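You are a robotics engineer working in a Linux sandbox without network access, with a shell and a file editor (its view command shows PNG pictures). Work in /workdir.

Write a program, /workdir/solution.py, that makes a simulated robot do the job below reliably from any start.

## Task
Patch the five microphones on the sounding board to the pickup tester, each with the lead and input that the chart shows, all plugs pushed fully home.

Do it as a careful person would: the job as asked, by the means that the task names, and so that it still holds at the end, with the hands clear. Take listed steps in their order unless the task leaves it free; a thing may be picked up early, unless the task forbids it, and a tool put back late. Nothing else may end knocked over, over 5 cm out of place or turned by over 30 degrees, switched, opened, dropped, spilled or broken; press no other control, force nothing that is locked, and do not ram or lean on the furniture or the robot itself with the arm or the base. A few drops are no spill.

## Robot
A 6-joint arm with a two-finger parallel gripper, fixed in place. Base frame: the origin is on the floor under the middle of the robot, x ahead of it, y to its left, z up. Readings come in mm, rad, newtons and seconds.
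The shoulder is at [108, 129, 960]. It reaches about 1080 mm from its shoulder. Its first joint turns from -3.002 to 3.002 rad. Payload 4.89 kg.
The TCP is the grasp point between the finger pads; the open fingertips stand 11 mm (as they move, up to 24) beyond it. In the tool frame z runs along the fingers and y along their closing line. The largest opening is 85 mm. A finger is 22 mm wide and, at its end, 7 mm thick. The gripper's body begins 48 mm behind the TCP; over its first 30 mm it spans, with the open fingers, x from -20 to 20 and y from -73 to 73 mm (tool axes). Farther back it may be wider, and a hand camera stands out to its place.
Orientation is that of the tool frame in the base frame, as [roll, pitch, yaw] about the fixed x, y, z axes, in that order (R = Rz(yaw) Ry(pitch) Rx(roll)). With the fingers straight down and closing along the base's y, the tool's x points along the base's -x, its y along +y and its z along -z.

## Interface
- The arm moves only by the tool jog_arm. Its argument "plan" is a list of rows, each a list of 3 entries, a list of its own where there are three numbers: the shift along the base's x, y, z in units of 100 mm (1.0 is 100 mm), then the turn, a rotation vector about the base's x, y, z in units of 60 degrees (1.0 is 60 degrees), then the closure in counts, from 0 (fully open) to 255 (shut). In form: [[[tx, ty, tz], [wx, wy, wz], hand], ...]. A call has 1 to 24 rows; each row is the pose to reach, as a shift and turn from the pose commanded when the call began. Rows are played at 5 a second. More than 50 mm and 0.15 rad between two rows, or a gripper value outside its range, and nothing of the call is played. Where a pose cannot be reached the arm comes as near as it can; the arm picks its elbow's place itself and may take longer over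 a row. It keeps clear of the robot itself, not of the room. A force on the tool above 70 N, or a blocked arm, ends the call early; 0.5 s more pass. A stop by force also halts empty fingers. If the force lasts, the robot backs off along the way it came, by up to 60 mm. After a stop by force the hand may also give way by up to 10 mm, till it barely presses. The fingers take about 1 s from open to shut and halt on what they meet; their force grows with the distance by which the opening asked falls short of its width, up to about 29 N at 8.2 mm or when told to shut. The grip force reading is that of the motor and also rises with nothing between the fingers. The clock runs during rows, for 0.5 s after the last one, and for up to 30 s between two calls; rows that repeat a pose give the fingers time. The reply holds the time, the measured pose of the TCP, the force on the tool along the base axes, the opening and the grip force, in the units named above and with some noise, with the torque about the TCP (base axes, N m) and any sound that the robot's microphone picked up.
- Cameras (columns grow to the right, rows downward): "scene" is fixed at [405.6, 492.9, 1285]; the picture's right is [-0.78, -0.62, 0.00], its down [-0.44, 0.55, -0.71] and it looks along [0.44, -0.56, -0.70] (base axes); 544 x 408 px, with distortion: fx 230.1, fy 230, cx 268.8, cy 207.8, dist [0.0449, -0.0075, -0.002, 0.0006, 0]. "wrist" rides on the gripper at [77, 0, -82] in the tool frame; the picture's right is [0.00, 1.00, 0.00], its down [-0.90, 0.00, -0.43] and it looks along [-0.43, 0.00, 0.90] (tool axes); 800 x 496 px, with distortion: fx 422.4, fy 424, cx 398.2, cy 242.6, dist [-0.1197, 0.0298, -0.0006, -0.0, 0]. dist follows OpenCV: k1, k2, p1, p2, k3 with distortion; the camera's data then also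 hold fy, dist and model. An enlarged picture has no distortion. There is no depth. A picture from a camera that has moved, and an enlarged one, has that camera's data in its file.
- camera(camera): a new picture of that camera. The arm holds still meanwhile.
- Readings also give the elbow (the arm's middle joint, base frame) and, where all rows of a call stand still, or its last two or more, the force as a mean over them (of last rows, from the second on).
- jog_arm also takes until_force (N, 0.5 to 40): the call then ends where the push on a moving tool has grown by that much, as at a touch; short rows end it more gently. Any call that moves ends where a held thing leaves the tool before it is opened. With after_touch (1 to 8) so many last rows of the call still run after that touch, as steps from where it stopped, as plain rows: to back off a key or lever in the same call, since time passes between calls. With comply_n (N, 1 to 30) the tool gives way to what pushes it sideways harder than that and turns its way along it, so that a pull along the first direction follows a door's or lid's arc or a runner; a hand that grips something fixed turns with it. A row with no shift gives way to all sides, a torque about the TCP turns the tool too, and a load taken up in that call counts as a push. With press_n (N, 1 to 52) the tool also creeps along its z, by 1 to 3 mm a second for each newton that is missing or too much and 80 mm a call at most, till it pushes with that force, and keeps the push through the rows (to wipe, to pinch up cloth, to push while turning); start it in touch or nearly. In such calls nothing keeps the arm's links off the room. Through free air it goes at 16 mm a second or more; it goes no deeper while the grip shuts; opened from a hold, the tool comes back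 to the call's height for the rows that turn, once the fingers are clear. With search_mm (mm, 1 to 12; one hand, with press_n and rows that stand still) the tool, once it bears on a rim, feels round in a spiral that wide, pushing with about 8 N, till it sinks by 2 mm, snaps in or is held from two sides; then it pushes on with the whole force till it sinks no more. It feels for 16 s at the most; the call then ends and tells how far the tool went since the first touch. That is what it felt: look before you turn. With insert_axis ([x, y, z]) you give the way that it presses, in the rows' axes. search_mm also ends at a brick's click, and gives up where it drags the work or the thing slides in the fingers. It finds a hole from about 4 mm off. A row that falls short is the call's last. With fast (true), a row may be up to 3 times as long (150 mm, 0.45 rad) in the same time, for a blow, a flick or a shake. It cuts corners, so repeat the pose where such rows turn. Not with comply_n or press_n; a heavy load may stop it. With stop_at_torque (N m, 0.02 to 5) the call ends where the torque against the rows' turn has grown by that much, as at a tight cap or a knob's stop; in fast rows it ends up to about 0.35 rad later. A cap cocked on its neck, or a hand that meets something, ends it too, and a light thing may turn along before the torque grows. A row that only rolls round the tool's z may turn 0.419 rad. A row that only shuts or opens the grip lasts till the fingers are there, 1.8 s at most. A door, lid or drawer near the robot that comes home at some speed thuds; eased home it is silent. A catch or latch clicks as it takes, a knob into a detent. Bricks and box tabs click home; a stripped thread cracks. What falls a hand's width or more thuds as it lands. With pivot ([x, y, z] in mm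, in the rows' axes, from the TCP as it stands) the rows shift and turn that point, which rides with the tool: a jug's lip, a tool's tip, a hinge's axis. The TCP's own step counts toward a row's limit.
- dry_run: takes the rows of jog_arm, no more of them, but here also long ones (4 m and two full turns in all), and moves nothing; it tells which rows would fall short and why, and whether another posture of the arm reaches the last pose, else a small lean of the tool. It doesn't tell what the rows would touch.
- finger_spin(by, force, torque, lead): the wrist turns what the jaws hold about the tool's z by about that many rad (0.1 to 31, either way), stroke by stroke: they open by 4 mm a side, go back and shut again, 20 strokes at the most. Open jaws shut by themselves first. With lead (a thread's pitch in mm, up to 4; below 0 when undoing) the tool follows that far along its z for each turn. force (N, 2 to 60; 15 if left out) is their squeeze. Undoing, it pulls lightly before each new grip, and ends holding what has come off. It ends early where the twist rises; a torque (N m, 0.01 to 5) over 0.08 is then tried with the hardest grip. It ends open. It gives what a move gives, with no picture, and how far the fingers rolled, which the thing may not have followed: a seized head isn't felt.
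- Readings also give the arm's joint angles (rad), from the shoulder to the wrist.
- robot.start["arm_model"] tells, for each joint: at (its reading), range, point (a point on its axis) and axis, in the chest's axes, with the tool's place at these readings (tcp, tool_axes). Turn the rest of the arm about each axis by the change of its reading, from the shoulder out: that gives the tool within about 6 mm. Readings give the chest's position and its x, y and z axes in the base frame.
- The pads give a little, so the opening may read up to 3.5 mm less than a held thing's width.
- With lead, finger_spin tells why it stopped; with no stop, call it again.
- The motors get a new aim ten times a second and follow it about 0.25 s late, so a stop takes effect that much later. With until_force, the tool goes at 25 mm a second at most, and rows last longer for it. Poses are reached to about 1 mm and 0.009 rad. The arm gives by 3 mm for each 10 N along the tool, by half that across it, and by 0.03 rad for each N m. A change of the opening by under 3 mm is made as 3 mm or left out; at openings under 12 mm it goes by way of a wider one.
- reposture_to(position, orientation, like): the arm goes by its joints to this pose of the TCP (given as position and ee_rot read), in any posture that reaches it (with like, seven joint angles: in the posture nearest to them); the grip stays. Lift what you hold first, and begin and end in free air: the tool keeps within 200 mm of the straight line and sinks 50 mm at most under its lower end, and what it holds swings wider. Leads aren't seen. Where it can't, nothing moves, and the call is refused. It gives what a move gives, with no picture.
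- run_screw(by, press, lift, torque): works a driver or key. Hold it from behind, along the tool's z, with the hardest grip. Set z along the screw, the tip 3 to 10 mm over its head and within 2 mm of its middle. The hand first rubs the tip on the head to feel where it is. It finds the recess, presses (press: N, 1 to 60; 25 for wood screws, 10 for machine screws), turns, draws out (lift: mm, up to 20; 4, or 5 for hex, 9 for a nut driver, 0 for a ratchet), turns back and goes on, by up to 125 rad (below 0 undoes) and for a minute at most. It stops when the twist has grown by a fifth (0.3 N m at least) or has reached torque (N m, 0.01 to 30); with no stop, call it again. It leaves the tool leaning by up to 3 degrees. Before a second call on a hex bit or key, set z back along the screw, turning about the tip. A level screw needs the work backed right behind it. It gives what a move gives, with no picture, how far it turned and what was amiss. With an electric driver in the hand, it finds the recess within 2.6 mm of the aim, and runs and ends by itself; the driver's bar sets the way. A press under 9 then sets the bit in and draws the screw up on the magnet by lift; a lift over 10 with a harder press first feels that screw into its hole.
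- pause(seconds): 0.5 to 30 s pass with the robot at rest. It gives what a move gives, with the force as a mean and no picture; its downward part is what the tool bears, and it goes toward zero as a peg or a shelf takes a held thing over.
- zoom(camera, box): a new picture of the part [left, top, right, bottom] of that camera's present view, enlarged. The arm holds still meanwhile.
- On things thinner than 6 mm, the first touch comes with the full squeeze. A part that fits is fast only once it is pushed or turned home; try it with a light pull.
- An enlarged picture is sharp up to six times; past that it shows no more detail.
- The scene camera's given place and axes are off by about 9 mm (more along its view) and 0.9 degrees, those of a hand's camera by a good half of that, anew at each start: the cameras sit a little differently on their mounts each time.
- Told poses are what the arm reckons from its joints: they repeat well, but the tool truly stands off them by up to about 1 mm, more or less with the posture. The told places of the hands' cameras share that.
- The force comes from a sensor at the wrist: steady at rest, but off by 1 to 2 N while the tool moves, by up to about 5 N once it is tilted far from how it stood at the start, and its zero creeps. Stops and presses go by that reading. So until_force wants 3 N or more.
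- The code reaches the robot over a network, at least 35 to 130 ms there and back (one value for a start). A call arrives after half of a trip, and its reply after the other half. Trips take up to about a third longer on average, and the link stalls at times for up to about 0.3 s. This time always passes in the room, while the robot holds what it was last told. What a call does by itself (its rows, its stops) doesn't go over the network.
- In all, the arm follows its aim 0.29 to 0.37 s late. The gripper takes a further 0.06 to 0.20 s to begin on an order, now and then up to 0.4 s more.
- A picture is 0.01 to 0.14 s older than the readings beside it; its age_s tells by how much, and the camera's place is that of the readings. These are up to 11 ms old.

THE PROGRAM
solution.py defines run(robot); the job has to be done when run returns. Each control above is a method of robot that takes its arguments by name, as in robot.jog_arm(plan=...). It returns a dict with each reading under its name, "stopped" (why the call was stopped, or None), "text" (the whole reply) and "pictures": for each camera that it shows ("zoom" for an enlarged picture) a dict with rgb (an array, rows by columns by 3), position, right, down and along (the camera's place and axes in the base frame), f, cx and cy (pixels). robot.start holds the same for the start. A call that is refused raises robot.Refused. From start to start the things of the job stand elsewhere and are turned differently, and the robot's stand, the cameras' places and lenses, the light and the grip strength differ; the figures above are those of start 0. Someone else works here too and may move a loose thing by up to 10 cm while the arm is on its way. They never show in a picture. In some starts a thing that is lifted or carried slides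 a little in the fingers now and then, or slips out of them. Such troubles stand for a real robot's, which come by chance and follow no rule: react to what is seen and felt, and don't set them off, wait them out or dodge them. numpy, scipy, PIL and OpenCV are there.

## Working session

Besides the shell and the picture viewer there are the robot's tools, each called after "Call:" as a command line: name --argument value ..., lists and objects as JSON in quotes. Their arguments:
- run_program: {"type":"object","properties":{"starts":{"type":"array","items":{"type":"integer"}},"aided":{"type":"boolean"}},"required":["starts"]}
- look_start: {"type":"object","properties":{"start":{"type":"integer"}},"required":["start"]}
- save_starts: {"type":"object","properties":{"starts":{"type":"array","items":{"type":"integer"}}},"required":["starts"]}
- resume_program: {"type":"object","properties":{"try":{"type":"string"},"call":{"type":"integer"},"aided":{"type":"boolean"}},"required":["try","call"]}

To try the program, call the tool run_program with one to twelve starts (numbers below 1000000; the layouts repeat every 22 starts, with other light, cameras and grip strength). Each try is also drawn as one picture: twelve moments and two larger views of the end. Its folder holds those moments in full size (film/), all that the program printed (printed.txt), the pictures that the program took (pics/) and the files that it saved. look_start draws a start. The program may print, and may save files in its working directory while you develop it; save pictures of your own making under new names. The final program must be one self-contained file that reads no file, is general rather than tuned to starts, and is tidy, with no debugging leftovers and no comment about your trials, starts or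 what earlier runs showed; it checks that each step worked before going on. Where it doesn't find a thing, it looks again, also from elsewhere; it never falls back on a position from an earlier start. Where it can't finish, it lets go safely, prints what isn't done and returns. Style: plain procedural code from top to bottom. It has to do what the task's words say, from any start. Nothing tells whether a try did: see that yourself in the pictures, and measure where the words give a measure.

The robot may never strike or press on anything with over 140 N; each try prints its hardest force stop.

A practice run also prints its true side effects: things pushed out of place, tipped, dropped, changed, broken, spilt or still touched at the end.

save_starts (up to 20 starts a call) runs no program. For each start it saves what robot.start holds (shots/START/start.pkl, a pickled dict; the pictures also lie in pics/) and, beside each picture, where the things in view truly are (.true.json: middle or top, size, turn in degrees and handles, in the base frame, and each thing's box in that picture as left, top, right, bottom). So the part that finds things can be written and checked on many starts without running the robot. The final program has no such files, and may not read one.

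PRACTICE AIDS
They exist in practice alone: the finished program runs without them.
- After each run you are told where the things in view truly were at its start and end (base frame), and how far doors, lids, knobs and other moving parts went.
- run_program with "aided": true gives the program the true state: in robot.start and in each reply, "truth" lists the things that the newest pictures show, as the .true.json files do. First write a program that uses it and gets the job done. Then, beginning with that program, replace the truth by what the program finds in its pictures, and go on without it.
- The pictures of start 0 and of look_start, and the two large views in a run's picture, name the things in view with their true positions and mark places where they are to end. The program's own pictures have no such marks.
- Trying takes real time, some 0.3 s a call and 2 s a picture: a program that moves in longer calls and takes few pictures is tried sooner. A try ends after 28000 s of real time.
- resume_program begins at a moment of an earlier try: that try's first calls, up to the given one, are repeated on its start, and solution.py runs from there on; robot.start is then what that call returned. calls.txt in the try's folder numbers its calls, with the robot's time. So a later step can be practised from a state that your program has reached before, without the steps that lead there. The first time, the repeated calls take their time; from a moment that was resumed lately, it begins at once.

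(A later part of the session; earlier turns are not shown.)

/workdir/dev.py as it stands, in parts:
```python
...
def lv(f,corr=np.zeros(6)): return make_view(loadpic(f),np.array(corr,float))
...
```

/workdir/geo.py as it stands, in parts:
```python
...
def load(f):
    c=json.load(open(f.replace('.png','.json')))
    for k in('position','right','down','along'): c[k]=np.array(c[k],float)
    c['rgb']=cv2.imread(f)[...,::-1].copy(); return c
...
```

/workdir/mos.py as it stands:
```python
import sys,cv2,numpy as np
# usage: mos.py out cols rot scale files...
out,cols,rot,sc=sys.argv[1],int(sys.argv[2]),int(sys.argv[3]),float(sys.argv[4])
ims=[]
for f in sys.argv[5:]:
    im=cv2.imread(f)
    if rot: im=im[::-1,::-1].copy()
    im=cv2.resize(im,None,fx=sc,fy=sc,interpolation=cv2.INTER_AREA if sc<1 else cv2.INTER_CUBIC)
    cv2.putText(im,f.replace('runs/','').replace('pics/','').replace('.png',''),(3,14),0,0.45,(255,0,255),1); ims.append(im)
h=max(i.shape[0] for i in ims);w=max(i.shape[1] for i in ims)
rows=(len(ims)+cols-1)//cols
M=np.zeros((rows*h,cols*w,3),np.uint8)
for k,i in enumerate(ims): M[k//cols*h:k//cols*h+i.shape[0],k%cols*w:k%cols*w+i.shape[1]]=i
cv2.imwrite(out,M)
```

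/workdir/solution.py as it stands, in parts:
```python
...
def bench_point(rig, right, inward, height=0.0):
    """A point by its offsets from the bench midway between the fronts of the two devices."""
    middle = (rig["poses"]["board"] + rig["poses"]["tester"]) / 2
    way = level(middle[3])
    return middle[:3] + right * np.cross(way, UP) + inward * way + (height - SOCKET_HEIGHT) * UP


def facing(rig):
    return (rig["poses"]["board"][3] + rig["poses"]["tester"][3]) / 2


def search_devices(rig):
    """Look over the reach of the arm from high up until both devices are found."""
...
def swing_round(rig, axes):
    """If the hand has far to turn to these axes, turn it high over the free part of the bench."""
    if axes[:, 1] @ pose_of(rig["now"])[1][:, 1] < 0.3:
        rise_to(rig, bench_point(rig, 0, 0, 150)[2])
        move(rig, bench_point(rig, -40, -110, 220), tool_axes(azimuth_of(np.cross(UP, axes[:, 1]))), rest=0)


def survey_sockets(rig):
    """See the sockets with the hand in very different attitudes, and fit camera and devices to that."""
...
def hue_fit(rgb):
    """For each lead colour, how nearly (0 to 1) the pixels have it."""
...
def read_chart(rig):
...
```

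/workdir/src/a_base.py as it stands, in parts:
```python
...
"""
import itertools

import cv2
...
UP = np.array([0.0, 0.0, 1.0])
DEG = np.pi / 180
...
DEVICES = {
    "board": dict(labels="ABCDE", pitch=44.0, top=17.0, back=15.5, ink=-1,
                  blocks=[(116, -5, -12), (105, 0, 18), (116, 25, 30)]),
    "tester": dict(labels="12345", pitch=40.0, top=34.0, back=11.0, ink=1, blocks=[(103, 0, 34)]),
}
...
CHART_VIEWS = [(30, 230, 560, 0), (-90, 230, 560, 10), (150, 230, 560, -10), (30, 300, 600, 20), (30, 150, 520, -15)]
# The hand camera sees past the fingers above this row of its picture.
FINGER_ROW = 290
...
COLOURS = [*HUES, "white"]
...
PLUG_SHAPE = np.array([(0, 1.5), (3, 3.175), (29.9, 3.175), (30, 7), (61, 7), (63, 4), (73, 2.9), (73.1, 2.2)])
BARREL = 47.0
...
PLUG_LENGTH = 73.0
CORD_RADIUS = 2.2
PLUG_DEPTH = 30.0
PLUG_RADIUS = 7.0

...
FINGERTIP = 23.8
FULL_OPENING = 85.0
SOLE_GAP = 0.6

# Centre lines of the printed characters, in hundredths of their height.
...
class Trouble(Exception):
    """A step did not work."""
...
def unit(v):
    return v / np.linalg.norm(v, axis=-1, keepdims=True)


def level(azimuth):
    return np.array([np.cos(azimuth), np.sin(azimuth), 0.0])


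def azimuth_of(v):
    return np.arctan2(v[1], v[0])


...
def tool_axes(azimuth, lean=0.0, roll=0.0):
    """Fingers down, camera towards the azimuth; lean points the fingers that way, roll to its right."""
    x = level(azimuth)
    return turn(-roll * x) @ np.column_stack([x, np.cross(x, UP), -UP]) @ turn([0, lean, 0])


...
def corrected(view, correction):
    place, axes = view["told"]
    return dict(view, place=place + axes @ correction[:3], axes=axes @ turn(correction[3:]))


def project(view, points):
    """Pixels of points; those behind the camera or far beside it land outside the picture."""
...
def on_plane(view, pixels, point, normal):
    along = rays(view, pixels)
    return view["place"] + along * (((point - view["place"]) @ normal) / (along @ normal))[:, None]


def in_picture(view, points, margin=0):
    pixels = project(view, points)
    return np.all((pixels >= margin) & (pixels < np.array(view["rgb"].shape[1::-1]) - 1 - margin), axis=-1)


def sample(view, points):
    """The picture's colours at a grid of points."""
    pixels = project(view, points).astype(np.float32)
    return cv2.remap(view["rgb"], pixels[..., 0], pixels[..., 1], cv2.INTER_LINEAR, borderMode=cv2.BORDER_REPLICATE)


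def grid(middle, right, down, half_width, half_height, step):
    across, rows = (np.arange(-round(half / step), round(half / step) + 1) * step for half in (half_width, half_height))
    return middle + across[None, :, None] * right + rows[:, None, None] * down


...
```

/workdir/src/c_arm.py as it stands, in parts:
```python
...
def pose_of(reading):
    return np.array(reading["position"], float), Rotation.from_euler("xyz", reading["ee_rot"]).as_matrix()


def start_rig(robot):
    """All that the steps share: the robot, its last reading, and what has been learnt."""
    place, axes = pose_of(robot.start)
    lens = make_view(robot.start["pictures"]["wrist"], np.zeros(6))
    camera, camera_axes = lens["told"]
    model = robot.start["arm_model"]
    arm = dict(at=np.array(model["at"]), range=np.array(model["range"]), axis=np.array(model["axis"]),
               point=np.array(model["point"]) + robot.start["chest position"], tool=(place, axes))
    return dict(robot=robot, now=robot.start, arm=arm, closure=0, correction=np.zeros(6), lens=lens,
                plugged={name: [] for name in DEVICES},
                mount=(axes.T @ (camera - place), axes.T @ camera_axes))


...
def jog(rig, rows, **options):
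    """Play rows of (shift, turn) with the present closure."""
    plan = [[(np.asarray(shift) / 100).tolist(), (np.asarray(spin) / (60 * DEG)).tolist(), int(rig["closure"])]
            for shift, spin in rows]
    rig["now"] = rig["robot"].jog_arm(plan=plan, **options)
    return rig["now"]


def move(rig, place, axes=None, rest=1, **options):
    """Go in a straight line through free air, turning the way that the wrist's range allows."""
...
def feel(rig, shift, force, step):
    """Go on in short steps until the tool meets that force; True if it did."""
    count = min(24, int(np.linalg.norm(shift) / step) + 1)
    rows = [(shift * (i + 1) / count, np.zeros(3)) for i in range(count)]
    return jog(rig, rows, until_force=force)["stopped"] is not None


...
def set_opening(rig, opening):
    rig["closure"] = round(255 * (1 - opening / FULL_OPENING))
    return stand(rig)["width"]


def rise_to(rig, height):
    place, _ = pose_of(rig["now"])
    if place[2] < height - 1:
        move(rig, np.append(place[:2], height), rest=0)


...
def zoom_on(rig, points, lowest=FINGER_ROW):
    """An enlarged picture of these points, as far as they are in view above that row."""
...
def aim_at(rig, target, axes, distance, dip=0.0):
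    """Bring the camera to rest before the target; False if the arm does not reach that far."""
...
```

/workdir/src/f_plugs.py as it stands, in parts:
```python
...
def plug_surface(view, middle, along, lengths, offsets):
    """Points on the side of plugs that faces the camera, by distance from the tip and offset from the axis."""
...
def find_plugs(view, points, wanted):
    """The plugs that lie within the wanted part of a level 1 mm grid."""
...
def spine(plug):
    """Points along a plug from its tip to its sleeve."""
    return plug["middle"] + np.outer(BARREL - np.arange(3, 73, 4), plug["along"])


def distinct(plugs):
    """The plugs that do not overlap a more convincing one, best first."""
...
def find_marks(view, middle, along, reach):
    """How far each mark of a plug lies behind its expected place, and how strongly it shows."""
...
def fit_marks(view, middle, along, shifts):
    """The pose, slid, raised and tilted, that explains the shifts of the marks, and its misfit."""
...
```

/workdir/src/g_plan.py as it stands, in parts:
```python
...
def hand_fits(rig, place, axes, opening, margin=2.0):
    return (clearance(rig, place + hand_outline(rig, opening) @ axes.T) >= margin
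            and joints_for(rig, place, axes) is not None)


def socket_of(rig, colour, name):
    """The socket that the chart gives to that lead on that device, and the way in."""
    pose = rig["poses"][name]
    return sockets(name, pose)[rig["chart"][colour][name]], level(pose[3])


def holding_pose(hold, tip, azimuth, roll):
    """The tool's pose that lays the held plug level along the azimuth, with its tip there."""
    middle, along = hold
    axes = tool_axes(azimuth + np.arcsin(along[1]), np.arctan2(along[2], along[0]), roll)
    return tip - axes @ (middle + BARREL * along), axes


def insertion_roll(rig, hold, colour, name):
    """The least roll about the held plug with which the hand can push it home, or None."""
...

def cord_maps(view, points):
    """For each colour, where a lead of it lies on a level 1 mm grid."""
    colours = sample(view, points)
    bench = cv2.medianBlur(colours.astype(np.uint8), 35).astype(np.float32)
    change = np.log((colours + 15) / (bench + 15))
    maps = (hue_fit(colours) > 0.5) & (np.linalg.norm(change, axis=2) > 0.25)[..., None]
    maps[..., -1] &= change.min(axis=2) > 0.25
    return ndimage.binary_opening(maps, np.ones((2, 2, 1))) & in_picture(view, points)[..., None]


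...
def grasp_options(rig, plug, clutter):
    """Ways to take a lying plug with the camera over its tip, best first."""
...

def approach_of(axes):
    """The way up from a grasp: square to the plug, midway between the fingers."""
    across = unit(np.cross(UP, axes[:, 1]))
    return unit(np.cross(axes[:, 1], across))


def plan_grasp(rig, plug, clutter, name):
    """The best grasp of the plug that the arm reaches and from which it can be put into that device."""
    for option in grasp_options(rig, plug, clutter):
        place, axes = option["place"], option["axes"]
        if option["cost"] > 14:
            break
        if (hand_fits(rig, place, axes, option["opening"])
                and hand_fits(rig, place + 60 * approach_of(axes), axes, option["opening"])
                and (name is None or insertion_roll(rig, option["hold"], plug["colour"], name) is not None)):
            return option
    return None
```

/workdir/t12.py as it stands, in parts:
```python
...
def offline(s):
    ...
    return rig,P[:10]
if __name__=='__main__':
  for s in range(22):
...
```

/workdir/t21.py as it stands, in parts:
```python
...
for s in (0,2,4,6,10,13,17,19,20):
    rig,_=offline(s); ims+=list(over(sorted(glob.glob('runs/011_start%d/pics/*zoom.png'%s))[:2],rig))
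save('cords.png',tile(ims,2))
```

View /workdir/v/cords.png

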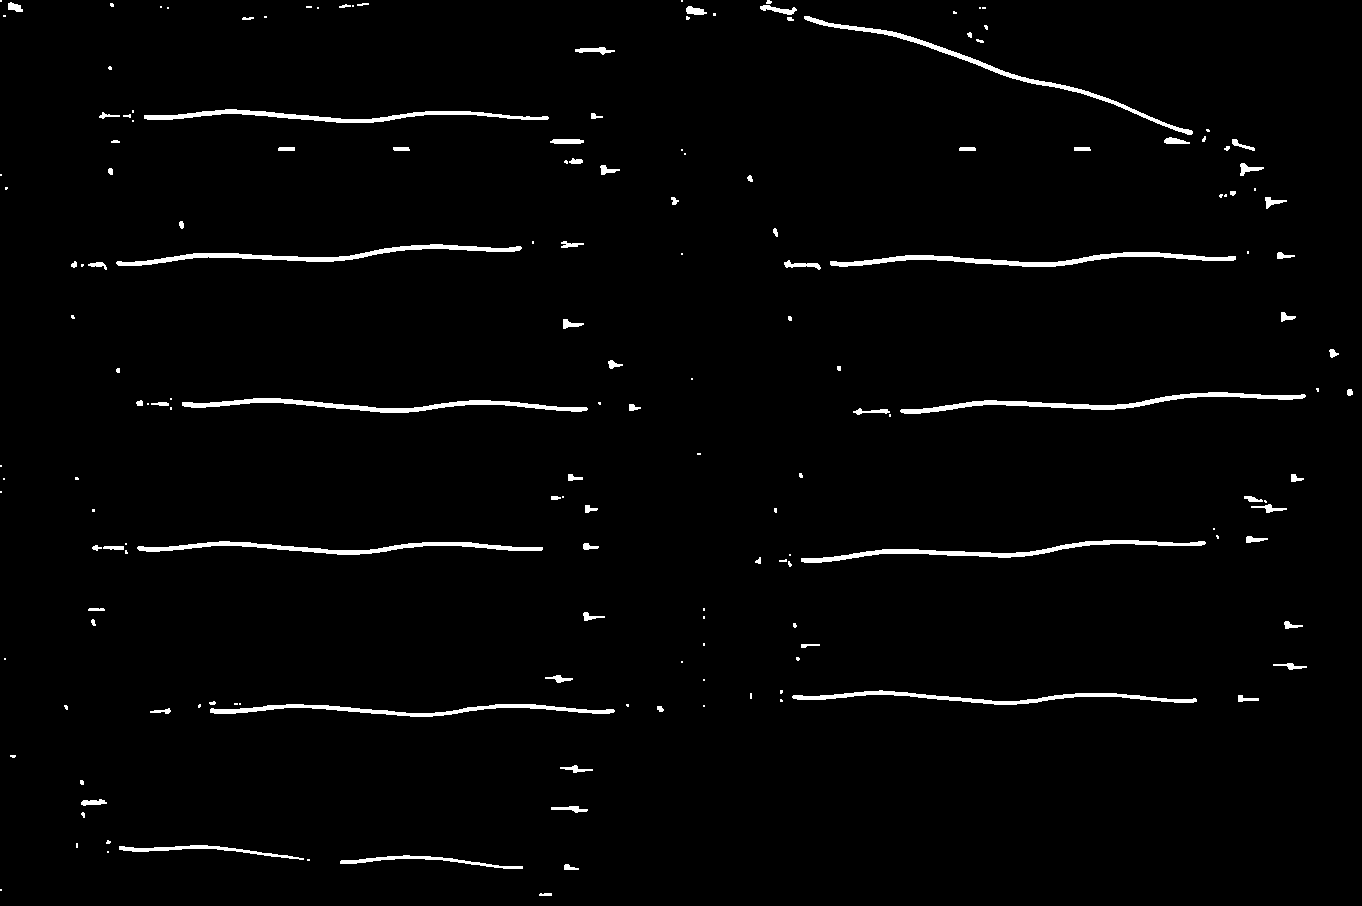

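```bash
cd /workdir && python3 - <<'E'
p='src/g_plan.py'; s=open(p).read()
a=s.index("def cord_maps"); b=s.index("def approach_of")
s=s[:a]+'''def grasp_options(plug, clutter):
    """Ways to take a lying plug with the camera over its tip, best first. The fingertips stay above the clutter."""
    options = []
    clutter = clutter[np.linalg.norm(clutter - plug["middle"], axis=1) < 40]
    for twist, lean, roll in itertools.product((0, -8, 8, -16, 16), range(0, 41, 5), range(-20, 21, 5)):
        opening = 20 + 0.45 * abs(twist)
        axes = tool_axes(azimuth_of(plug["along"]) + twist * DEG, lean * DEG, roll * DEG)
        along = np.array([np.cos(lean * DEG), 0, np.sin(lean * DEG)])
        sole = 11 * abs(axes[2, 0]) + (opening / 2 + 7) * abs(axes[2, 1])
        for spot in (43, 46, 49, 52):
            point = plug["middle"] + (BARREL - spot) * plug["along"]
            x, y, z = ((clutter - point) @ axes).T
            under = np.sort(z[(abs(x) < 12.5) & (abs(y) < opening / 2 + 8)])
            depth = min([(PLUG_RADIUS - sole) / -axes[2, 2], *under[2:3]]) - SOLE_GAP
            bite = np.minimum(depth + np.linspace(-11, 11, 12) * np.tan(lean * DEG), 4).clip(-2).mean()
            cost = 1.5 * (4 - bite) + abs(twist) / 12 + abs(lean - 10) / 25 + abs(roll) / 20 + abs(spot - 49 + lean / 10) / 10
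            options.append(dict(place=point - (FINGERTIP - depth) * axes[:, 2], axes=axes, opening=opening, bite=bite, cost=cost,
                                info=(twist, lean, roll, spot),  # dev
                                hold=((FINGERTIP - depth) * UP + (spot - BARREL) * along, along)))
    return sorted((option for option in options if option["bite"] > LEAST_BITE), key=lambda option: option["cost"])


'''+s[b:]
a=s.index("def plan_grasp")
s=s[:a]+'''def plan_grasp(rig, plug, clutter, name):
    """The best grasp of the plug that the arm reaches and from which it can be put into that device, or None."""
    for option in grasp_options(plug, clutter):
        place, axes = option["place"], option["axes"]
        if (all(hand_fits(rig, place + rise * approach_of(axes), axes, option["opening"]) for rise in (0, 60))
                and insertion_roll(rig, option["hold"], plug["colour"], name) is not None):
            return option
    return None


'''
open(p,'w').write(s)

p='src/a_base.py'; s=open(p).read()
s=s.replace("CORD_RADIUS = 2.2\n","CORD_RADIUS = 2.2\nCORD_LENGTH = 400.0\n")
s=s.replace("SOLE_GAP = 0.6\n","""# The fingertips stay that far above what lies under them, and reach at least that far below a plug's axis.
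SOLE_GAP = 0.6
LEAST_BITE = 0.8
# Where to aim a plug, to the right of and above its socket, until it goes in.
AIMS = [(0, 0), (0, 3.5), (0, -3.5), (3, 0), (-3, 0)]
""")
open(p,'w').write(s)

p='src/f_plugs.py'; s=open(p).read()
s+='''def outline(plug):
    """Points on the upper side of a lying plug."""
    lengths, angles = np.arange(1, PLUG_LENGTH, 2.0), np.linspace(0, np.pi, 7)
    around = np.outer(np.cos(angles), np.cross(plug["along"], UP)) + np.outer(np.sin(angles), UP)
    centres = plug["middle"] + np.outer(BARREL - lengths, plug["along"])
    return (centres + np.interp(lengths, *PLUG_SHAPE.T)[:, None] * around[:, None]).reshape(-1, 3)


def find_cords(view, points, wanted, plugs):
    """For each colour, the wanted points of a level 1 mm grid on which a cord of it lies, apart from the plugs."""
    colours = cv2.GaussianBlur(sample(view, points), (0, 0), 0.7)
    shades = np.log(colours + 15)
    change = shades - np.log(cv2.medianBlur(colours.astype(np.uint8), 35) + 15.0)
    maps = (hue_fit(colours) > 0.5) & (wanted & in_picture(view, points))[..., None]
    maps[..., :-1] &= np.linalg.norm(change, axis=2, keepdims=True) > 0.25
    maps[..., -1] &= (change[..., 2] > 0.05) & (shades[..., 2] - ndimage.grey_opening(shades[..., 2], 8) > 0.06)
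    cords = {}
    for colour, found in zip(COLOURS, np.moveaxis(maps, -1, 0)):
        labels, _ = ndimage.label(ndimage.binary_opening(found, np.ones((2, 2))))
        cord = points[(labels > 0) & (np.bincount(labels.ravel())[labels] > 25)]
        for plug in plugs:
            if colour in (plug["colour"], "white"):
                seen = on_plane(view, project(view, spine(plug)), points[0, 0], UP)
                cord = cord[cdist(cord, seen).min(axis=1) > PLUG_RADIUS + 3]
        cords[colour] = cord
    return cords


def clutter_around(plug, plugs, cords):
    """Points on top of all that lies about, except this plug."""
    clutter = np.vstack(list(cords.values())) + CORD_RADIUS * UP
    clutter[cdist(clutter, spine(plug)[7:15]).min(axis=1) < 5] += 2 * PLUG_RADIUS * UP
    return np.vstack([clutter, *(outline(other) for other in plugs if other is not plug)])


'''
open(p,'w').write(s)
E
cat > src/h_look.py <<'E'
# ------------------------------------------------------------ finding the leads

def bench_offsets(rig, points):
    """How far points lie to the right of and behind the middle of the devices' fronts."""
    inward = level(facing(rig))
    return np.moveaxis((points - bench_point(rig, 0, 0)) @ np.column_stack([np.cross(inward, UP), inward]), -1, 0)


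def seated_plug(rig, colour, name):
    socket, inward = socket_of(rig, colour, name)
    return dict(colour=colour, middle=socket + (PLUG_DEPTH - BARREL) * inward, along=inward)


def look_at_patch(rig, middle, along, half_length, half_width):
    """A picture of a patch of the bench, with the loose plugs and the cords that lie there."""
    points = grid(middle, along, np.cross(along, UP), half_length, half_width, 1.0)
    view = zoom_on(rig, points[::10, ::10])
    keep(rig, "patch", view=dict(view, rgb=None), patch=(middle, along, half_length, half_width))  # dev
    right, inward = bench_offsets(rig, points)
    plugs = [plug for plug in find_plugs(view, points, (inward < 0) | (abs(right) > 245)) if plug["score"] > 0.3]
    seated = [seated_plug(rig, colour, name) for name, colours in rig["plugged"].items() for colour in colours]
    for other in seated:
        seen = on_plane(view, project(view, spine(other)[7:]), middle, UP)
        plugs = [plug for plug in plugs if cdist([plug["middle"]], seen).min() > 8]
    plugs = distinct(plugs)
    return view, plugs, find_cords(view, points - (PLUG_RADIUS - CORD_RADIUS) * UP, inward < -8, plugs + seated)


def look_over_bench(rig, swing):
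    """All loose plugs and cords, seen from high over the bench."""
    rise_to(rig, bench_point(rig, 0, 0, 150)[2])
    swing_round(rig, tool_axes(facing(rig) + swing))
    if not any(aim_at(rig, bench_point(rig, 0, -125), tool_axes(facing(rig) + swing, 33 * DEG, roll * DEG), 470, 12 * DEG)
               for roll in (0, 6, 12, 18, 24)):
        raise Trouble("no view of the bench is in reach")
    halves = [look_at_patch(rig, bench_point(rig, right, -125, PLUG_RADIUS), level(facing(rig) - 90 * DEG), 230, 165)
              for right in (-200, 200)]
    return (distinct([plug for _, plugs, _ in halves for plug in plugs]),
            {colour: np.vstack([cords[colour] for _, _, cords in halves]) for colour in COLOURS})


def look_closely(rig, plug):
    """The plug as it lies now, seen from straight above, and the clutter around it."""
    for lean, twist in itertools.product((17, 27, 37, 47), (0, 15, -15, 30, -30, 60, -60)):
        if aim_at(rig, plug["middle"], tool_axes(azimuth_of(plug["along"]) + twist * DEG, lean * DEG), 250, 9 * DEG):
            view, plugs, cords = look_at_patch(rig, plug["middle"], plug["along"], 75, 65)
            for found in plugs:
                if found["colour"] == plug["colour"] and np.linalg.norm(found["middle"] - plug["middle"]) < 30:
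                    found["middle"] -= np.median(find_marks(view, found["middle"], found["along"], 4)[0]) * found["along"]
                    return found, clutter_around(found, plugs, cords)
            raise Trouble("the plug is no longer there")
    raise Trouble("the plug is out of reach")


def look_at_sockets(rig, name):
    """For each lead whose plug sticks in its socket of this device, how far it is from home."""
    pose = rig["poses"][name]
    inward, middle = level(pose[3]), pose[:3] - 30 * level(pose[3])
    rise_to(rig, bench_point(rig, 0, 0, 150)[2])
    if not any(aim_at(rig, middle, tool_axes(pose[3] + twist * DEG, 17 * DEG, roll * DEG), 240, 9 * DEG)
               for twist, roll in itertools.product((0, -20), (0, 8, 16))):
        raise Trouble("no view of the sockets is in reach")
    view = zoom_on(rig, grid(middle, np.cross(inward, UP), inward, 110, 50, 10))
    keep(rig, "sockets", view=dict(view, rgb=None), name=name)  # dev
    gaps = {}
    for index, colour in enumerate(COLOURS):
        middle = seated_plug(rig, colour, name)["middle"]
        shifts, strengths = find_marks(view, middle - 10 * inward, inward, 14)
        gap = 10 + shifts[2:].mean()
        barrel = sample(view, plug_surface(view, middle - gap * inward, inward, np.arange(38, 59, 2), [-4, -2, 2, 4]))
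        log("socket", colour, name, gap, shifts, 10 * strengths, np.median(hue_fit(barrel)[..., index]))  # dev
        if strengths[2:].min() > 0.15 and np.ptp(shifts[2:]) < 1 and np.median(hue_fit(barrel)[..., index]) > 0.4:
            gaps[colour] = gap
    return gaps


E
cat > src/i_act.py <<'E'
# ------------------------------------------------------------ handling a plug

def in_hand(rig, hold):
    """The held plug's pose in the base frame, from its pose in the tool frame."""
    place, axes = pose_of(rig["now"])
    return dict(middle=place + axes @ hold[0], along=axes @ hold[1])


def holds_plug(rig):
    return rig["closure"] == 255 and 11 < rig["now"]["width"] < 15.5


def measure_hold(rig, hold):
    """The plug's pose in the tool frame as the hand camera shows it, starting from the expected pose."""
    if not holds_plug(rig):
        raise Trouble("the fingers do not hold the plug")
    plug = in_hand(rig, hold)
    view = zoom_on(rig, grid(plug["middle"] + 8 * plug["along"], plug["along"], pose_of(rig["now"])[1][:, 1], 56, 28, 28), 495)
    keep(rig, "held", hold=hold, view=dict(view, rgb=None))  # dev
    view = corrected(dict(view, told=rig["mount"]), rig["correction"])
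    shifts, strengths = find_marks(view, *hold, 12)
    middle, along, misfit = fit_marks(view, *hold, shifts)
    log("held", shifts, 10 * strengths, "tip", middle + BARREL * along - hold[0] - BARREL * hold[1], "misfit", 10 * misfit)  # dev
    if misfit > 0.5 or strengths[[0, 2, 3]].min() < 0.12:
        raise Trouble("the plug does not lie straight in the fingers")
    return middle, along


def lower_to(rig, place, axes):
    """Come down on a pose by the bench, slowly at the end; gives how far above it the fingers were held up."""
    up = approach_of(axes)
    move(rig, place + 50 * up, axes, rest=0)
    move(rig, place + 16 * up, axes, rest=2, until_force=8)
    for force in (4, 6):
        feel(rig, place - pose_of(rig["now"])[0], force, 1.0)
        short = (pose_of(rig["now"])[0] - place) @ up
        log("down", short, rig["now"]["ft_force"])  # dev
        if short < 1.5:
            break
    return short


def take(rig, plug, grasp):
    """Close the fingers on a lying plug; gives its pose in the tool frame."""
    set_opening(rig, grasp["opening"])
    move(rig, grasp["place"] + 110 * approach_of(grasp["axes"]), grasp["axes"], rest=0)
    if lower_to(rig, grasp["place"], grasp["axes"]) > 6:
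        raise Trouble("something lies in the way of the fingers")
    set_opening(rig, 0)
    place, axes = pose_of(rig["now"])
    return measure_hold(rig, (((plug["middle"] - place) @ axes) * [1, 0, 1], grasp["hold"][1]))


def aim_plug(rig, hold, colour, name, before, right=0.0, above=0.0, rest=0):
    """Bring the held plug in line with its socket, the tip that far before, right of and above it."""
    socket, inward = socket_of(rig, colour, name)
    roll = insertion_roll(rig, hold, colour, name)
    if roll is None:
        raise Trouble("the plug cannot be pushed home as it lies in the fingers")
    tip = socket - before * inward + right * np.cross(inward, UP) + above * UP
    move(rig, *holding_pose(hold, tip, azimuth_of(inward), roll), rest=rest, until_force=15)


def carry(rig, hold, colour, name):
    """Lift the held plug and bring it before its socket."""
    place, axes = pose_of(rig["now"])
    place = place + 55 * approach_of(axes)
    move(rig, place, rest=0, until_force=15)
    too_near = bench_offsets(rig, place)[1] + 80
    if too_near > 0:
        move(rig, place - too_near * level(facing(rig)), rest=0, until_force=15)
    aim_plug(rig, hold, colour, name, 30, above=20)
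    aim_plug(rig, hold, colour, name, 12, rest=3)


def depth_in(rig, hold, colour, name):
    socket, inward = socket_of(rig, colour, name)
    plug = in_hand(rig, hold)
    return (plug["middle"] + BARREL * plug["along"] - socket) @ inward


def advance(rig, way, distance):
    """Go on that far from the commanded pose, whatever is met; gives the force that then pushes back."""
    count = int(abs(distance) / 1.5) + 1
    shares = np.append(np.arange(1, count + 1) / count, np.ones(3))
    return -way @ jog(rig, [(way * distance * share, np.zeros(3)) for share in shares])["ft_force"]


def enter(rig, hold, colour, name):
    """Put the tip of the held plug into its socket; gives its pose in the tool frame."""
    inward = socket_of(rig, colour, name)[1]
    for right, above in AIMS:
        hold = measure_hold(rig, hold)
        aim_plug(rig, hold, colour, name, 4, right, above, rest=2)
        force = advance(rig, inward, 10)
        log("enter", right, above, depth_in(rig, hold, colour, name), force)  # dev
        if depth_in(rig, hold, colour, name) > 2 and force < 12:
            return hold
        advance(rig, inward, -18)
    raise Trouble("the plug does not go into its socket")


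def press_home(rig, hold, colour, name):
    """Push the entered plug on until it bears firmly on its stop, then ease off."""
    inward = socket_of(rig, colour, name)[1]
    depth, force = depth_in(rig, hold, colour, name), 0
    for _ in range(10):
        force = advance(rig, inward, np.clip(PLUG_DEPTH - depth, 3, 12 if force < 20 else 4))
        depth = depth_in(rig, hold, colour, name)
        log("  push", depth, force, "snap" * ("snap" in rig["now"]["text"]))  # dev
        if force > (24 if depth > PLUG_DEPTH - 1.5 else 38) or depth > PLUG_DEPTH + 3:
            break
    advance(rig, inward, -max(force, 0) / 2.6)
    if depth < PLUG_DEPTH - 3 or not holds_plug(rig):
        raise Trouble("the plug does not go home")


def let_go(rig):
    """Open the fingers a little and draw them off upwards."""
    set_opening(rig, max(23, rig["now"]["width"] + 4))
    place, axes = pose_of(rig["now"])
    move(rig, place + 50 * approach_of(axes), rest=0)


def put_back(rig, grasp):
    """Lay the held plug down where it was taken."""
    place, _ = pose_of(rig["now"])
    inward = bench_offsets(rig, place)[1]
    if place[2] > grasp["place"][2] + 15:
        move(rig, place - max(inward + 85, 0) * level(facing(rig)), rest=0)
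        rise_to(rig, grasp["place"][2] + 55)
        move(rig, grasp["place"] + 55 * approach_of(grasp["axes"]), grasp["axes"], rest=0, until_force=15)
        lower_to(rig, grasp["place"], grasp["axes"])


def plug_in(rig, plug, name):
    """Take a loose plug and push it home in its socket of that device; False if it cannot be taken where it lies."""
    plug, clutter = look_closely(rig, plug)
    grasp = plan_grasp(rig, plug, clutter, name)
    if grasp is None:
        return False
    log("grasp", grasp["info"], grasp["bite"])  # dev
    try:
        hold = take(rig, plug, grasp)
        carry(rig, hold, plug["colour"], name)
        hold = enter(rig, hold, plug["colour"], name)
        press_home(rig, hold, plug["colour"], name)
        rig["plugged"][name].append(plug["colour"])
    except Trouble:
        if holds_plug(rig):
            put_back(rig, grasp)
        raise
    finally:
        let_go(rig)
    return True


def press_again(rig, colour, name, gap):
    """Take hold of a plug that stands out of its socket by the gap, and push it home."""
    socket, inward = socket_of(rig, colour, name)
    hold = (np.array([3, 0, FINGERTIP - 4]), np.array([np.cos(10 * DEG), 0, np.sin(10 * DEG)]))
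    roll = insertion_roll(rig, hold, colour, name) or 0.0
    place, axes = holding_pose(hold, socket + (PLUG_DEPTH - gap) * inward, azimuth_of(inward), roll)
    set_opening(rig, 23)
    move(rig, place + 100 * approach_of(axes), axes, rest=0)
    try:
        lower_to(rig, place, axes)
        set_opening(rig, 0)
        if not holds_plug(rig):
            raise Trouble("the fingers do not hold the plug")
        press_home(rig, hold, colour, name)
    finally:
        let_go(rig)


E
cat > src/j_tug.py <<'E'
# ------------------------------------------------- drawing a plug into the open

def trace_cord(points):
    """The longest run through the points of a cord, in steps of about 3 mm."""
    points = points[np.unique(points[:, :2] // 3, axis=0, return_index=True)[1]]
    steps = cdist(points, points)
    lengths, before = dijkstra(np.where(steps < 30, steps + 0.02 * steps ** 2, 0), return_predecessors=True)
    first, last = np.unravel_index(np.argmax(np.nan_to_num(lengths, posinf=0)), lengths.shape)
    path = [last]
    while path[-1] != first:
        path.append(before[first, path[-1]])
    run = np.append(0, np.cumsum(steps[path[:-1], path[1:]]))
    path = np.column_stack([np.interp(np.arange(0, run[-1] + 1, 3), run, values) for values in points[path].T])
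    return ndimage.uniform_filter1d(path, 5, axis=0, mode="nearest")


def dragged(plug, pinch, goal):
    """Where a plug comes to lie when its cord is drawn from the pinch to the goal."""
    tail = plug["middle"] + (BARREL - PLUG_LENGTH) * plug["along"]
    slack, along = np.linalg.norm(tail - pinch), plug["along"]
    for point in np.linspace(pinch, goal, 20):
        excess = np.linalg.norm(tail - point) - slack
        if excess > 0:
            step = excess * unit(point - tail)
            tail, along = tail + step, unit(40 * along - step)
    return dict(middle=tail + (PLUG_LENGTH - BARREL) * along, along=along)


def room_for(rig, plug, clutter):
    """How much room the fingers have at a plug's barrel, up to what is plenty."""
    barrel = spine(plug)[7:15]
    right, inward = bench_offsets(rig, barrel)
    return min(-inward.max() - 30, inward.min() + 255, 280 - abs(right).max(), cdist(barrel, clutter).min(initial=99) - 5, 22)


def pinch_options(rig, path, cord, clutter):
    """Poses for pinching a cord where it lies free, from the path's start on."""
    for index in range(4, min(len(path) - 4, 90)):
        own = cord[np.linalg.norm(cord - path[index], axis=1) < 10]
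        if len(own) < 25 or any(np.linalg.norm(path[index] - tried) < 12 for tried in rig["pinched"]):
            continue
        point, along = own.mean(axis=0), unit(path[index + 4] - path[index - 4])
        offsets = (np.vstack([clutter, cord]) - point) @ np.column_stack([along, np.cross(along, UP)])
        offsets[len(clutter):][abs(offsets[len(clutter):, 1]) < 5] = 99
        if np.sum(np.all(abs(offsets) < [13, 18], axis=1)) > 2:
            continue
        for lean, way in itertools.product((0, 15, 30), (along, -along)):
            axes = tool_axes(azimuth_of(way), lean * DEG)
            sole = point + (SOLE_GAP - CORD_RADIUS) * UP
            place = sole - axes @ [-11 * bool(lean), 0, FINGERTIP]
            if all(hand_fits(rig, place + rise * UP, axes, 18) for rise in (0, 60)):
                yield point, place, axes, 3 * index
                break


def plan_tug(rig, plug, name, colour, plugs, cords):
    """Where to pinch a lead and how far to draw it so that its plug for that device lies free. The plug may be unseen."""
    if len(cords[colour]) < 100:
        raise Trouble("the %s lead is not in view" % colour)
    path = trace_cord(cords[colour])
    fixed = [socket_of(rig, colour, other)[0] for other in DEVICES if colour in rig["plugged"][other]]
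    ends = path[[0, -1]]
    if plug:
        nearness = -cdist(ends, [plug["middle"]])
    else:
        nearness = cdist(ends, fixed) if fixed else -cdist(ends, [rig["poses"][name][:3]])
    path = path[::-1] if nearness.argmax() else path
    if not plug:
        along = unit(path[0] - path[min(6, len(path) - 1)])
        plug = dict(middle=path[0] + 25 * along, along=along)
    clutter = clutter_around(plug, plugs, {other: cords[other] for other in COLOURS if other != colour})
    tugs = []
    for point, place, axes, slack in itertools.islice(pinch_options(rig, path, cords[colour], clutter), 0, 30, 5):
        for azimuth, length in itertools.product(np.arange(0, 360, 20) * DEG, (40, 65, 90, 120, 150)):
            shift = length * level(azimuth)
            right, inward = bench_offsets(rig, point + shift)
            taut = any(np.linalg.norm(point + shift - end) > max(np.linalg.norm(point - end), CORD_LENGTH - slack - 40)
                       for end in fixed)
            if abs(right) < 290 and -250 < inward < -45 and not taut:
                worth = room_for(rig, dragged(plug, point, point + shift), clutter) - length / 40 - slack / 40
                tugs.append((worth, point, place, axes, shift))
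    for worth, point, place, axes, shift in sorted(tugs, key=lambda entry: -entry[0]):
        if all(hand_fits(rig, place + share * shift + 10 * UP, axes, 23) for share in (0.3, 0.6, 1)):
            log("tug", bench_offsets(rig, point), bench_offsets(rig, point + shift), worth)  # dev
            rig["pinched"].append(point)
            return place, axes, shift
    raise Trouble("the %s lead cannot be taken anywhere" % colour)


def tug(rig, place, axes, shift):
    """Pinch a cord, draw it along just above the bench, and lay it down."""
    set_opening(rig, 18)
    move(rig, place + 110 * UP, axes, rest=0)
    try:
        if lower_to(rig, place, axes) > 3:
            raise Trouble("something lies in the way of the fingers")
        set_opening(rig, 0)
        log("pinch", rig["now"]["width"], rig["now"]["gripper_force"])  # dev
        move(rig, place + 20 * UP, rest=0, until_force=8)
        move(rig, place + 20 * UP + shift, until_force=6)
        log("drawn", rig["now"]["width"], rig["now"]["ft_force"])  # dev
        feel(rig, -15 * UP, 4, 2.0)
    finally:
        let_go(rig)


E
cat > src/z_run.py <<'E'
# -------------------------------------------------------------------- the job

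def open_ends(rig):
    """The leads and devices that are not yet joined."""
    return [(colour, name) for colour in COLOURS for name in DEVICES if colour not in rig["plugged"][name]]


def next_lead(rig, plugs, setbacks):
    """A lead that is begun, else the one nearest to the devices; one that gives much trouble waits."""
    ends = open_ends(rig)

    def rank(colour):
        places = [bench_offsets(rig, plug["middle"])[1] for plug in plugs if plug["colour"] == colour]
        return setbacks[colour] // 6, sum(end[0] == colour for end in ends), -np.mean(places or [-999])

    return min((colour for colour, _ in ends), key=rank)


def share_out(rig, colour, plugs, cord):
    """Each open device of a lead with the plug that is to go there, if it is seen. The end that draws the lead out is first."""
    names = [name for other, name in open_ends(rig) if other == colour]
    own = [plug for plug in plugs if plug["colour"] == colour][:len(names)]
    if len(names) == 1 or not own:
        return [(name, own[0] if own else None) for name in names]
    places = [plug["middle"] for plug in own]
    if len(own) == 1:
        own.append(None)
        places.append(cord.mean(axis=0) if len(cord) else bench_point(rig, 0, 0))
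    distances = cdist([socket_of(rig, colour, name)[0] for name in names], places)
    order = linear_sum_assignment(distances ** 2)[1]
    return [(names[i], own[order[i]]) for i in np.argsort(-distances[[0, 1], order[::-1]])]


def check_sockets(rig):
    """See which plugs stick in their sockets, and push again those that stand out; True if all are home."""
    home = True
    for name in DEVICES:
        gaps = look_at_sockets(rig, name)
        rig["plugged"][name] = list(gaps)
        for colour, gap in gaps.items():
            if gap > 1.5:
                home = False
                print("the %s plug stands %.1f mm out of the %s" % (colour, gap, name))
                press_again(rig, colour, name, gap)
    return home and not open_ends(rig)


def patch_next(rig, setbacks, swing):
    """Look over the bench, then put in the next plug, or draw it free if it cannot be taken."""
    plugs, cords = look_over_bench(rig, swing)
    log("seen", *["%s(%.0f,%.0f)" % (p["colour"][0], *bench_offsets(rig, p["middle"])) for p in plugs])  # dev
    colour = next_lead(rig, plugs, setbacks)
    name, plug = min(share_out(rig, colour, plugs, cords[colour]), key=lambda end: setbacks[colour, end[0]])
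    log("==", colour, name, setbacks[colour, name], rig["now"]["time"])  # dev
    setbacks.update([colour, (colour, name)])
    if setbacks[colour, name] > 2:
        tug(rig, *plan_tug(rig, plug, name, colour, plugs, cords))
        setbacks[colour, name] = 0
    elif plug is None:
        check_sockets(rig)
    elif plug_in(rig, plug, name):
        print("%s lead pushed home in the %s" % (colour, name))
        setbacks.clear()
    else:
        setbacks[colour, name] = 2


def patch_all(rig):
    """True once all ten plugs are seen to be home."""
    setbacks = collections.Counter()
    for _ in range(ROUNDS):
        try:
            if open_ends(rig):
                patch_next(rig, setbacks, SWINGS[sum(setbacks[colour] for colour in COLOURS) % len(SWINGS)] * DEG)
            elif check_sockets(rig):
                return True
        except Trouble as trouble:
            print("trying again:", trouble)
            log("TROUBLE", str(trouble))  # dev
    return False


def run(robot):
    rig = start_rig(robot)
    done = False
    try:
        for _ in range(2):
            search_devices(rig)
            if survey_sockets(rig):
                break
        else:
            raise Trouble("the sockets could not be measured")
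        rig["chart"] = read_chart(rig)
        done = patch_all(rig)
        rise_to(rig, bench_point(rig, 0, 0, 250)[2])
    except (Trouble, robot.Refused) as trouble:
        print("cannot go on:", trouble)
        set_opening(rig, 30)
        jog(rig, [(40 * step * UP, np.zeros(3)) for step in (1, 2, 3)])
    if done:
        print("all five microphones are patched")
    else:
        print("not done:", ", ".join("%s lead to the %s" % end for end in open_ends(rig)) or "the last check of the plugs")
E
python3 - <<'E'
p='/workdir/src/a_base.py'; s=open(p).read()
s=s.replace("import itertools\n","import collections\nimport itertools\n")
s=s.replace("# The hand camera sees past","# The turn of the hand (degrees) for a look over the bench, changed after each setback; and the most looks taken.\nSWINGS = [0, -20, 15]\nROUNDS = 50\n# The hand camera sees past")
open(p,'w').write(s)
p='/workdir/src/c_arm.py'; s=open(p).read()
s=s.replace("plugged={name: [] for name in DEVICES},","plugged={name: [] for name in DEVICES}, pinched=[],")
open(p,'w').write(s)
E
cat > mk.sh <<'E'
#!/bin/bash
# mk.sh            development build;  mk.sh final   build without the development lines;  mk.sh files...  experiment
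cd /workdir
if [ "$1" = final ]; then cat src/[a-z]_*.py | grep -v '# dev$' > solution.py
else cat src/[a-y]_*.py exp/log.py ${@:-src/z_run.py} > solution.py; fi
python3 -m py_compile solution.py
E
cat >> dev.py <<'E'
def log(*a): print(*[np.round(x, 1).tolist() if isinstance(x, (np.ndarray, list, float, np.floating)) else x for x in a])
def keep(*a,**k): pass
E
./mk.sh && python3 -m pyflakes solution.py 2>&1 | head; wc -l solution.py
```

```text
python3.13: No module named pyflakes
1281 solution.py
```

```bash
cd /workdir && python3 - <<'E'
p='src/z_run.py'; s=open(p).read()
s=s.replace("""        tug(rig, *plan_tug(rig, plug, name, colour, plugs, cords))
        setbacks[colour, name] = 0
""","""        setbacks[colour, name] = 0
        tug(rig, *plan_tug(rig, plug, name, colour, plugs, cords))
""")
open(p,'w').write(s)
E
cat > t22.py <<'E'
from t12 import *
ims=[]
def replay(rig,fs):
    it=iter(fs); globals()['zoom_on']=None
    import dev; dev.zoom_on=lambda rig,pts,lowest=0: lv(next(it),rig['correction'])
    halves = [dev.look_at_patch(rig, bench_point(rig, right, -125, PLUG_RADIUS), level(facing(rig) - 90 * DEG), 230, 165) for right in (-200, 200)]
    return (distinct([plug for _, plugs, _ in halves for plug in plugs]),{colour: np.vstack([cords[colour] for _, _, cords in halves]) for colour in COLOURS})
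if __name__=='__main__':
  for s,c,n in ((2,'blue','board'),(17,'white','board'),(17,'green','tester')):
    rig,_=offline(s); t=time.time()
    plugs,cords=replay(rig,sorted(glob.glob('runs/011_start%d/pics/*zoom.png'%s))[:2]); print(time.time()-t,{c:len(v) for c,v in cords.items()})
    print(next_lead(rig,plugs,collections.Counter()),[(c,[(n,bench_offsets(rig,p['middle']).round()) for n,p in share_out(rig,c,plugs,cords[c])]) for c in COLOURS])
    plug=dict(share_out(rig,c,plugs,cords[c]))[n]
    g=plan_grasp(rig,plug,clutter_around(plug,plugs,cords),n); print(g and (g['info'],g['bite']),time.time()-t)
    plan_tug(rig,plug,n,c,plugs,cords); print(time.time()-t)
    plan_tug(rig,None,n,c,[p for p in plugs if p is not plug],cords)
E
python3 t22.py && ./mk.sh
```

```text
0.6854579448699951 {'red': 2009, 'yellow': 2209, 'green': 1854, 'blue': 1376, 'white': 2319}
blue [('red', [('board', array([-249., -152.])), ('tester', array([ 200., -145.]))]), ('yellow', [('tester', array([ 224., -179.])), ('board', array([-225., -204.]))]), ('green', [('board', array([-162.,  -69.])), ('tester', array([284., -44.]))]), ('blue', [('board', array([-135.,  -17.])), ('tester', array([300., -86.]))]), ('white', [('board', array([-214., -237.])), ('tester', array([ 238., -232.]))])]
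None 0.8761487007141113
tug [170.0, -67.5] [183.4, -216.9] -8.9
1.4475412368774414
tug [181.8, -70.5] [143.4, -215.5] -7.8
1.025059700012207 {'red': 2035, 'yellow': 1967, 'green': 1910, 'blue': 1884, 'white': 2068}
green [('red', [('board', array([-226., -143.])), ('tester', array([ 223., -143.]))]), ('yellow', [('tester', array([ 197., -205.])), ('board', array([-251., -226.]))]), ('green', [('tester', array([228., -28.])), ('board', array([-219.,  -36.]))]), ('blue', [('tester', array([ 224., -109.])), ('board', array([-226., -109.]))]), ('white', [('board', array([-154., -230.])), ('tester', array([ 295., -232.]))])]
((0, 0, 10, 49), np.float64(3.51042761115631)) 1.0995948314666748
tug [35.0, -232.1] [74.9, -235.6] 4.2
1.482534646987915
tug [48.0, -233.2] [87.9, -236.6] 3.4
1.0188260078430176 {'red': 2035, 'yellow': 1967, 'green': 1910, 'blue': 1884, 'white': 2068}
green [('red', [('board', array([-226., -143.])), ('tester', array([ 223., -143.]))]), ('yellow', [('tester', array([ 197., -205.])), ('board', array([-251., -226.]))]), ('green', [('tester', array([228., -28.])), ('board', array([-219.,  -36.]))]), ('blue', [('tester', array([ 224., -109.])), ('board', array([-226., -109.]))]), ('white', [('board', array([-154., -230.])), ('tester', array([ 295., -232.]))])]
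None 1.1464381217956543
tug [9.6, -35.4] [-76.4, -158.3] 11.1
1.4407117366790771
tug [-2.6, -34.9] [-88.6, -157.8] 8.4
```

```bash
cd /workdir && P=runs/013_start15/pics; python3 mos.py m1.png 2 0 0.9 $P/005_wrist.png $P/008_wrist.png; python3 - <<'E'
import json
for t in json.load(open('/workdir/shots/15/pics/000_scene.true.json'))['things']:
    if 'lead' not in t['name'] and 'plug' not in t['name']: print(t['name'],t.get('centre'),t.get('size'),t.get('top_z'))
E
```

```text
(no output)
```

View /workdir/m1.png

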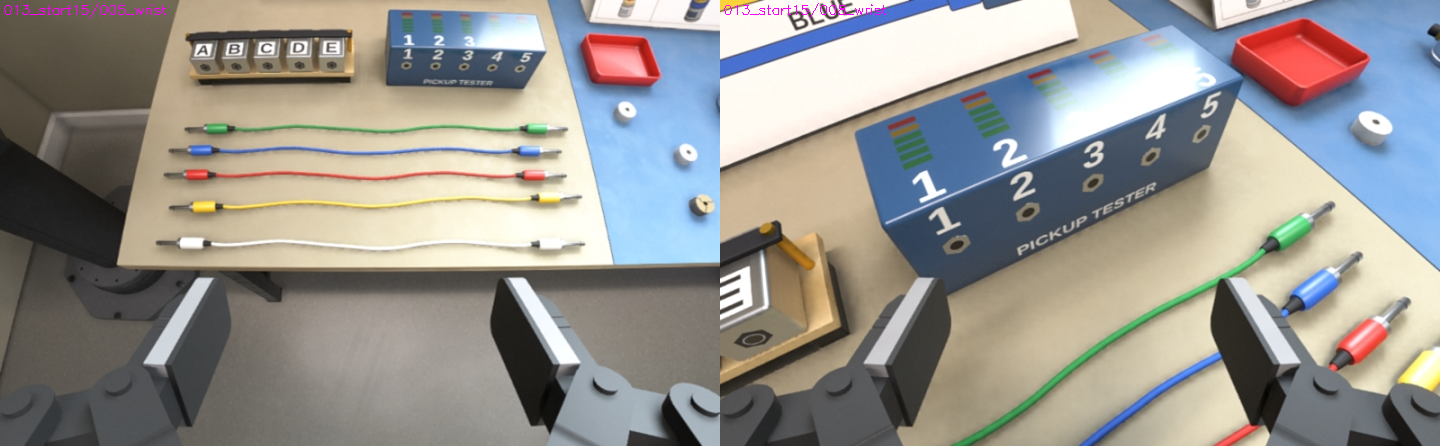

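```bash
cd /workdir && python3 - <<'E'
p='src/h_look.py'; s=open(p).read()
s=s.replace('''def look_at_patch(''','''def beside_devices(rig, points, margin):
    """Which points on the bench lie before or just beside the devices, at least the margin from both."""
    free = bench_offsets(rig, points)[1] < 20
    for name, pose in rig["poses"].items():
        half, front, _ = DEVICES[name]["blocks"][0]
        offsets, inward = points - pose[:3], level(pose[3])
        free &= (abs(offsets @ np.cross(inward, UP)) > half + margin) | (offsets @ inward < front - margin)
    return free


def look_at_patch(''')
s=s.replace('''    right, inward = bench_offsets(rig, points)
    plugs = [plug for plug in find_plugs(view, points, (inward < 0) | (abs(right) > 245)) if plug["score"] > 0.3]
''','''    plugs = [plug for plug in find_plugs(view, points, beside_devices(rig, points, 0)) if plug["score"] > 0.3]
''')
s=s.replace('''    return view, plugs, find_cords(view, points - (PLUG_RADIUS - CORD_RADIUS) * UP, inward < -8, plugs + seated)
''','''    points = points - (PLUG_RADIUS - CORD_RADIUS) * UP
    return view, plugs, find_cords(view, points, beside_devices(rig, points, 4), plugs + seated)
''')
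open(p,'w').write(s)
p='src/j_tug.py'; s=open(p).read()
s=s.replace('''        for lean, way in itertools.product((0, 15, 30), (along, -along)):
            axes = tool_axes(azimuth_of(way), lean * DEG)
''','''        for lean, twist, way in itertools.product((0, 15, 30), (0, 12, -12, 24, -24), (along, -along)):
            axes = tool_axes(azimuth_of(way) + twist * DEG, lean * DEG)
''')
s=s.replace("axes, 18) for rise","axes, 20) for rise").replace("set_opening(rig, 18)","set_opening(rig, 20)").replace("< [13, 18]","< [13, 19]")
s=s.replace("for index in range(4, min(len(path) - 4, 90)):","for index in range(4, min(len(path) - 4, 90), 2):").replace("0, 30, 5)","0, 12, 2)")
open(p,'w').write(s)
p='src/a_base.py'; s=open(p).read()
s=s.replace("LEAST_BITE = 0.8","LEAST_BITE = 0.4")
open(p,'w').write(s)
E
python3 t22.py | grep -v "^[a-z]* \[(" && ./mk.sh
```

```text
0.6448850631713867 {'red': 2246, 'yellow': 2209, 'green': 1854, 'blue': 1612, 'white': 3021}
None 0.8559949398040771
tug [4.3, -4.0] [17.8, -153.4] -0.2
1.2336668968200684
tug [68.9, -33.2] [79.7, -152.7] 0.1
1.0545287132263184 {'red': 2409, 'yellow': 1967, 'green': 1910, 'blue': 1884, 'white': 2727}
((0, 0, 10, 49), np.float64(3.51042761115631)) 1.13161039352417
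tug [45.3, -232.9] [85.1, -236.4] 4.0
1.48858642578125
tug [63.1, -234.6] [102.9, -238.1] 3.2
0.967911958694458 {'red': 2409, 'yellow': 1967, 'green': 1910, 'blue': 1884, 'white': 2727}
((0, 0, -20, 49), np.float64(0.6617504248059475)) 1.0930826663970947
tug [41.8, -32.5] [-44.2, -155.4] 14.4
1.6448664665222168
tug [23.3, -34.7] [-62.7, -157.6] 12.4
```

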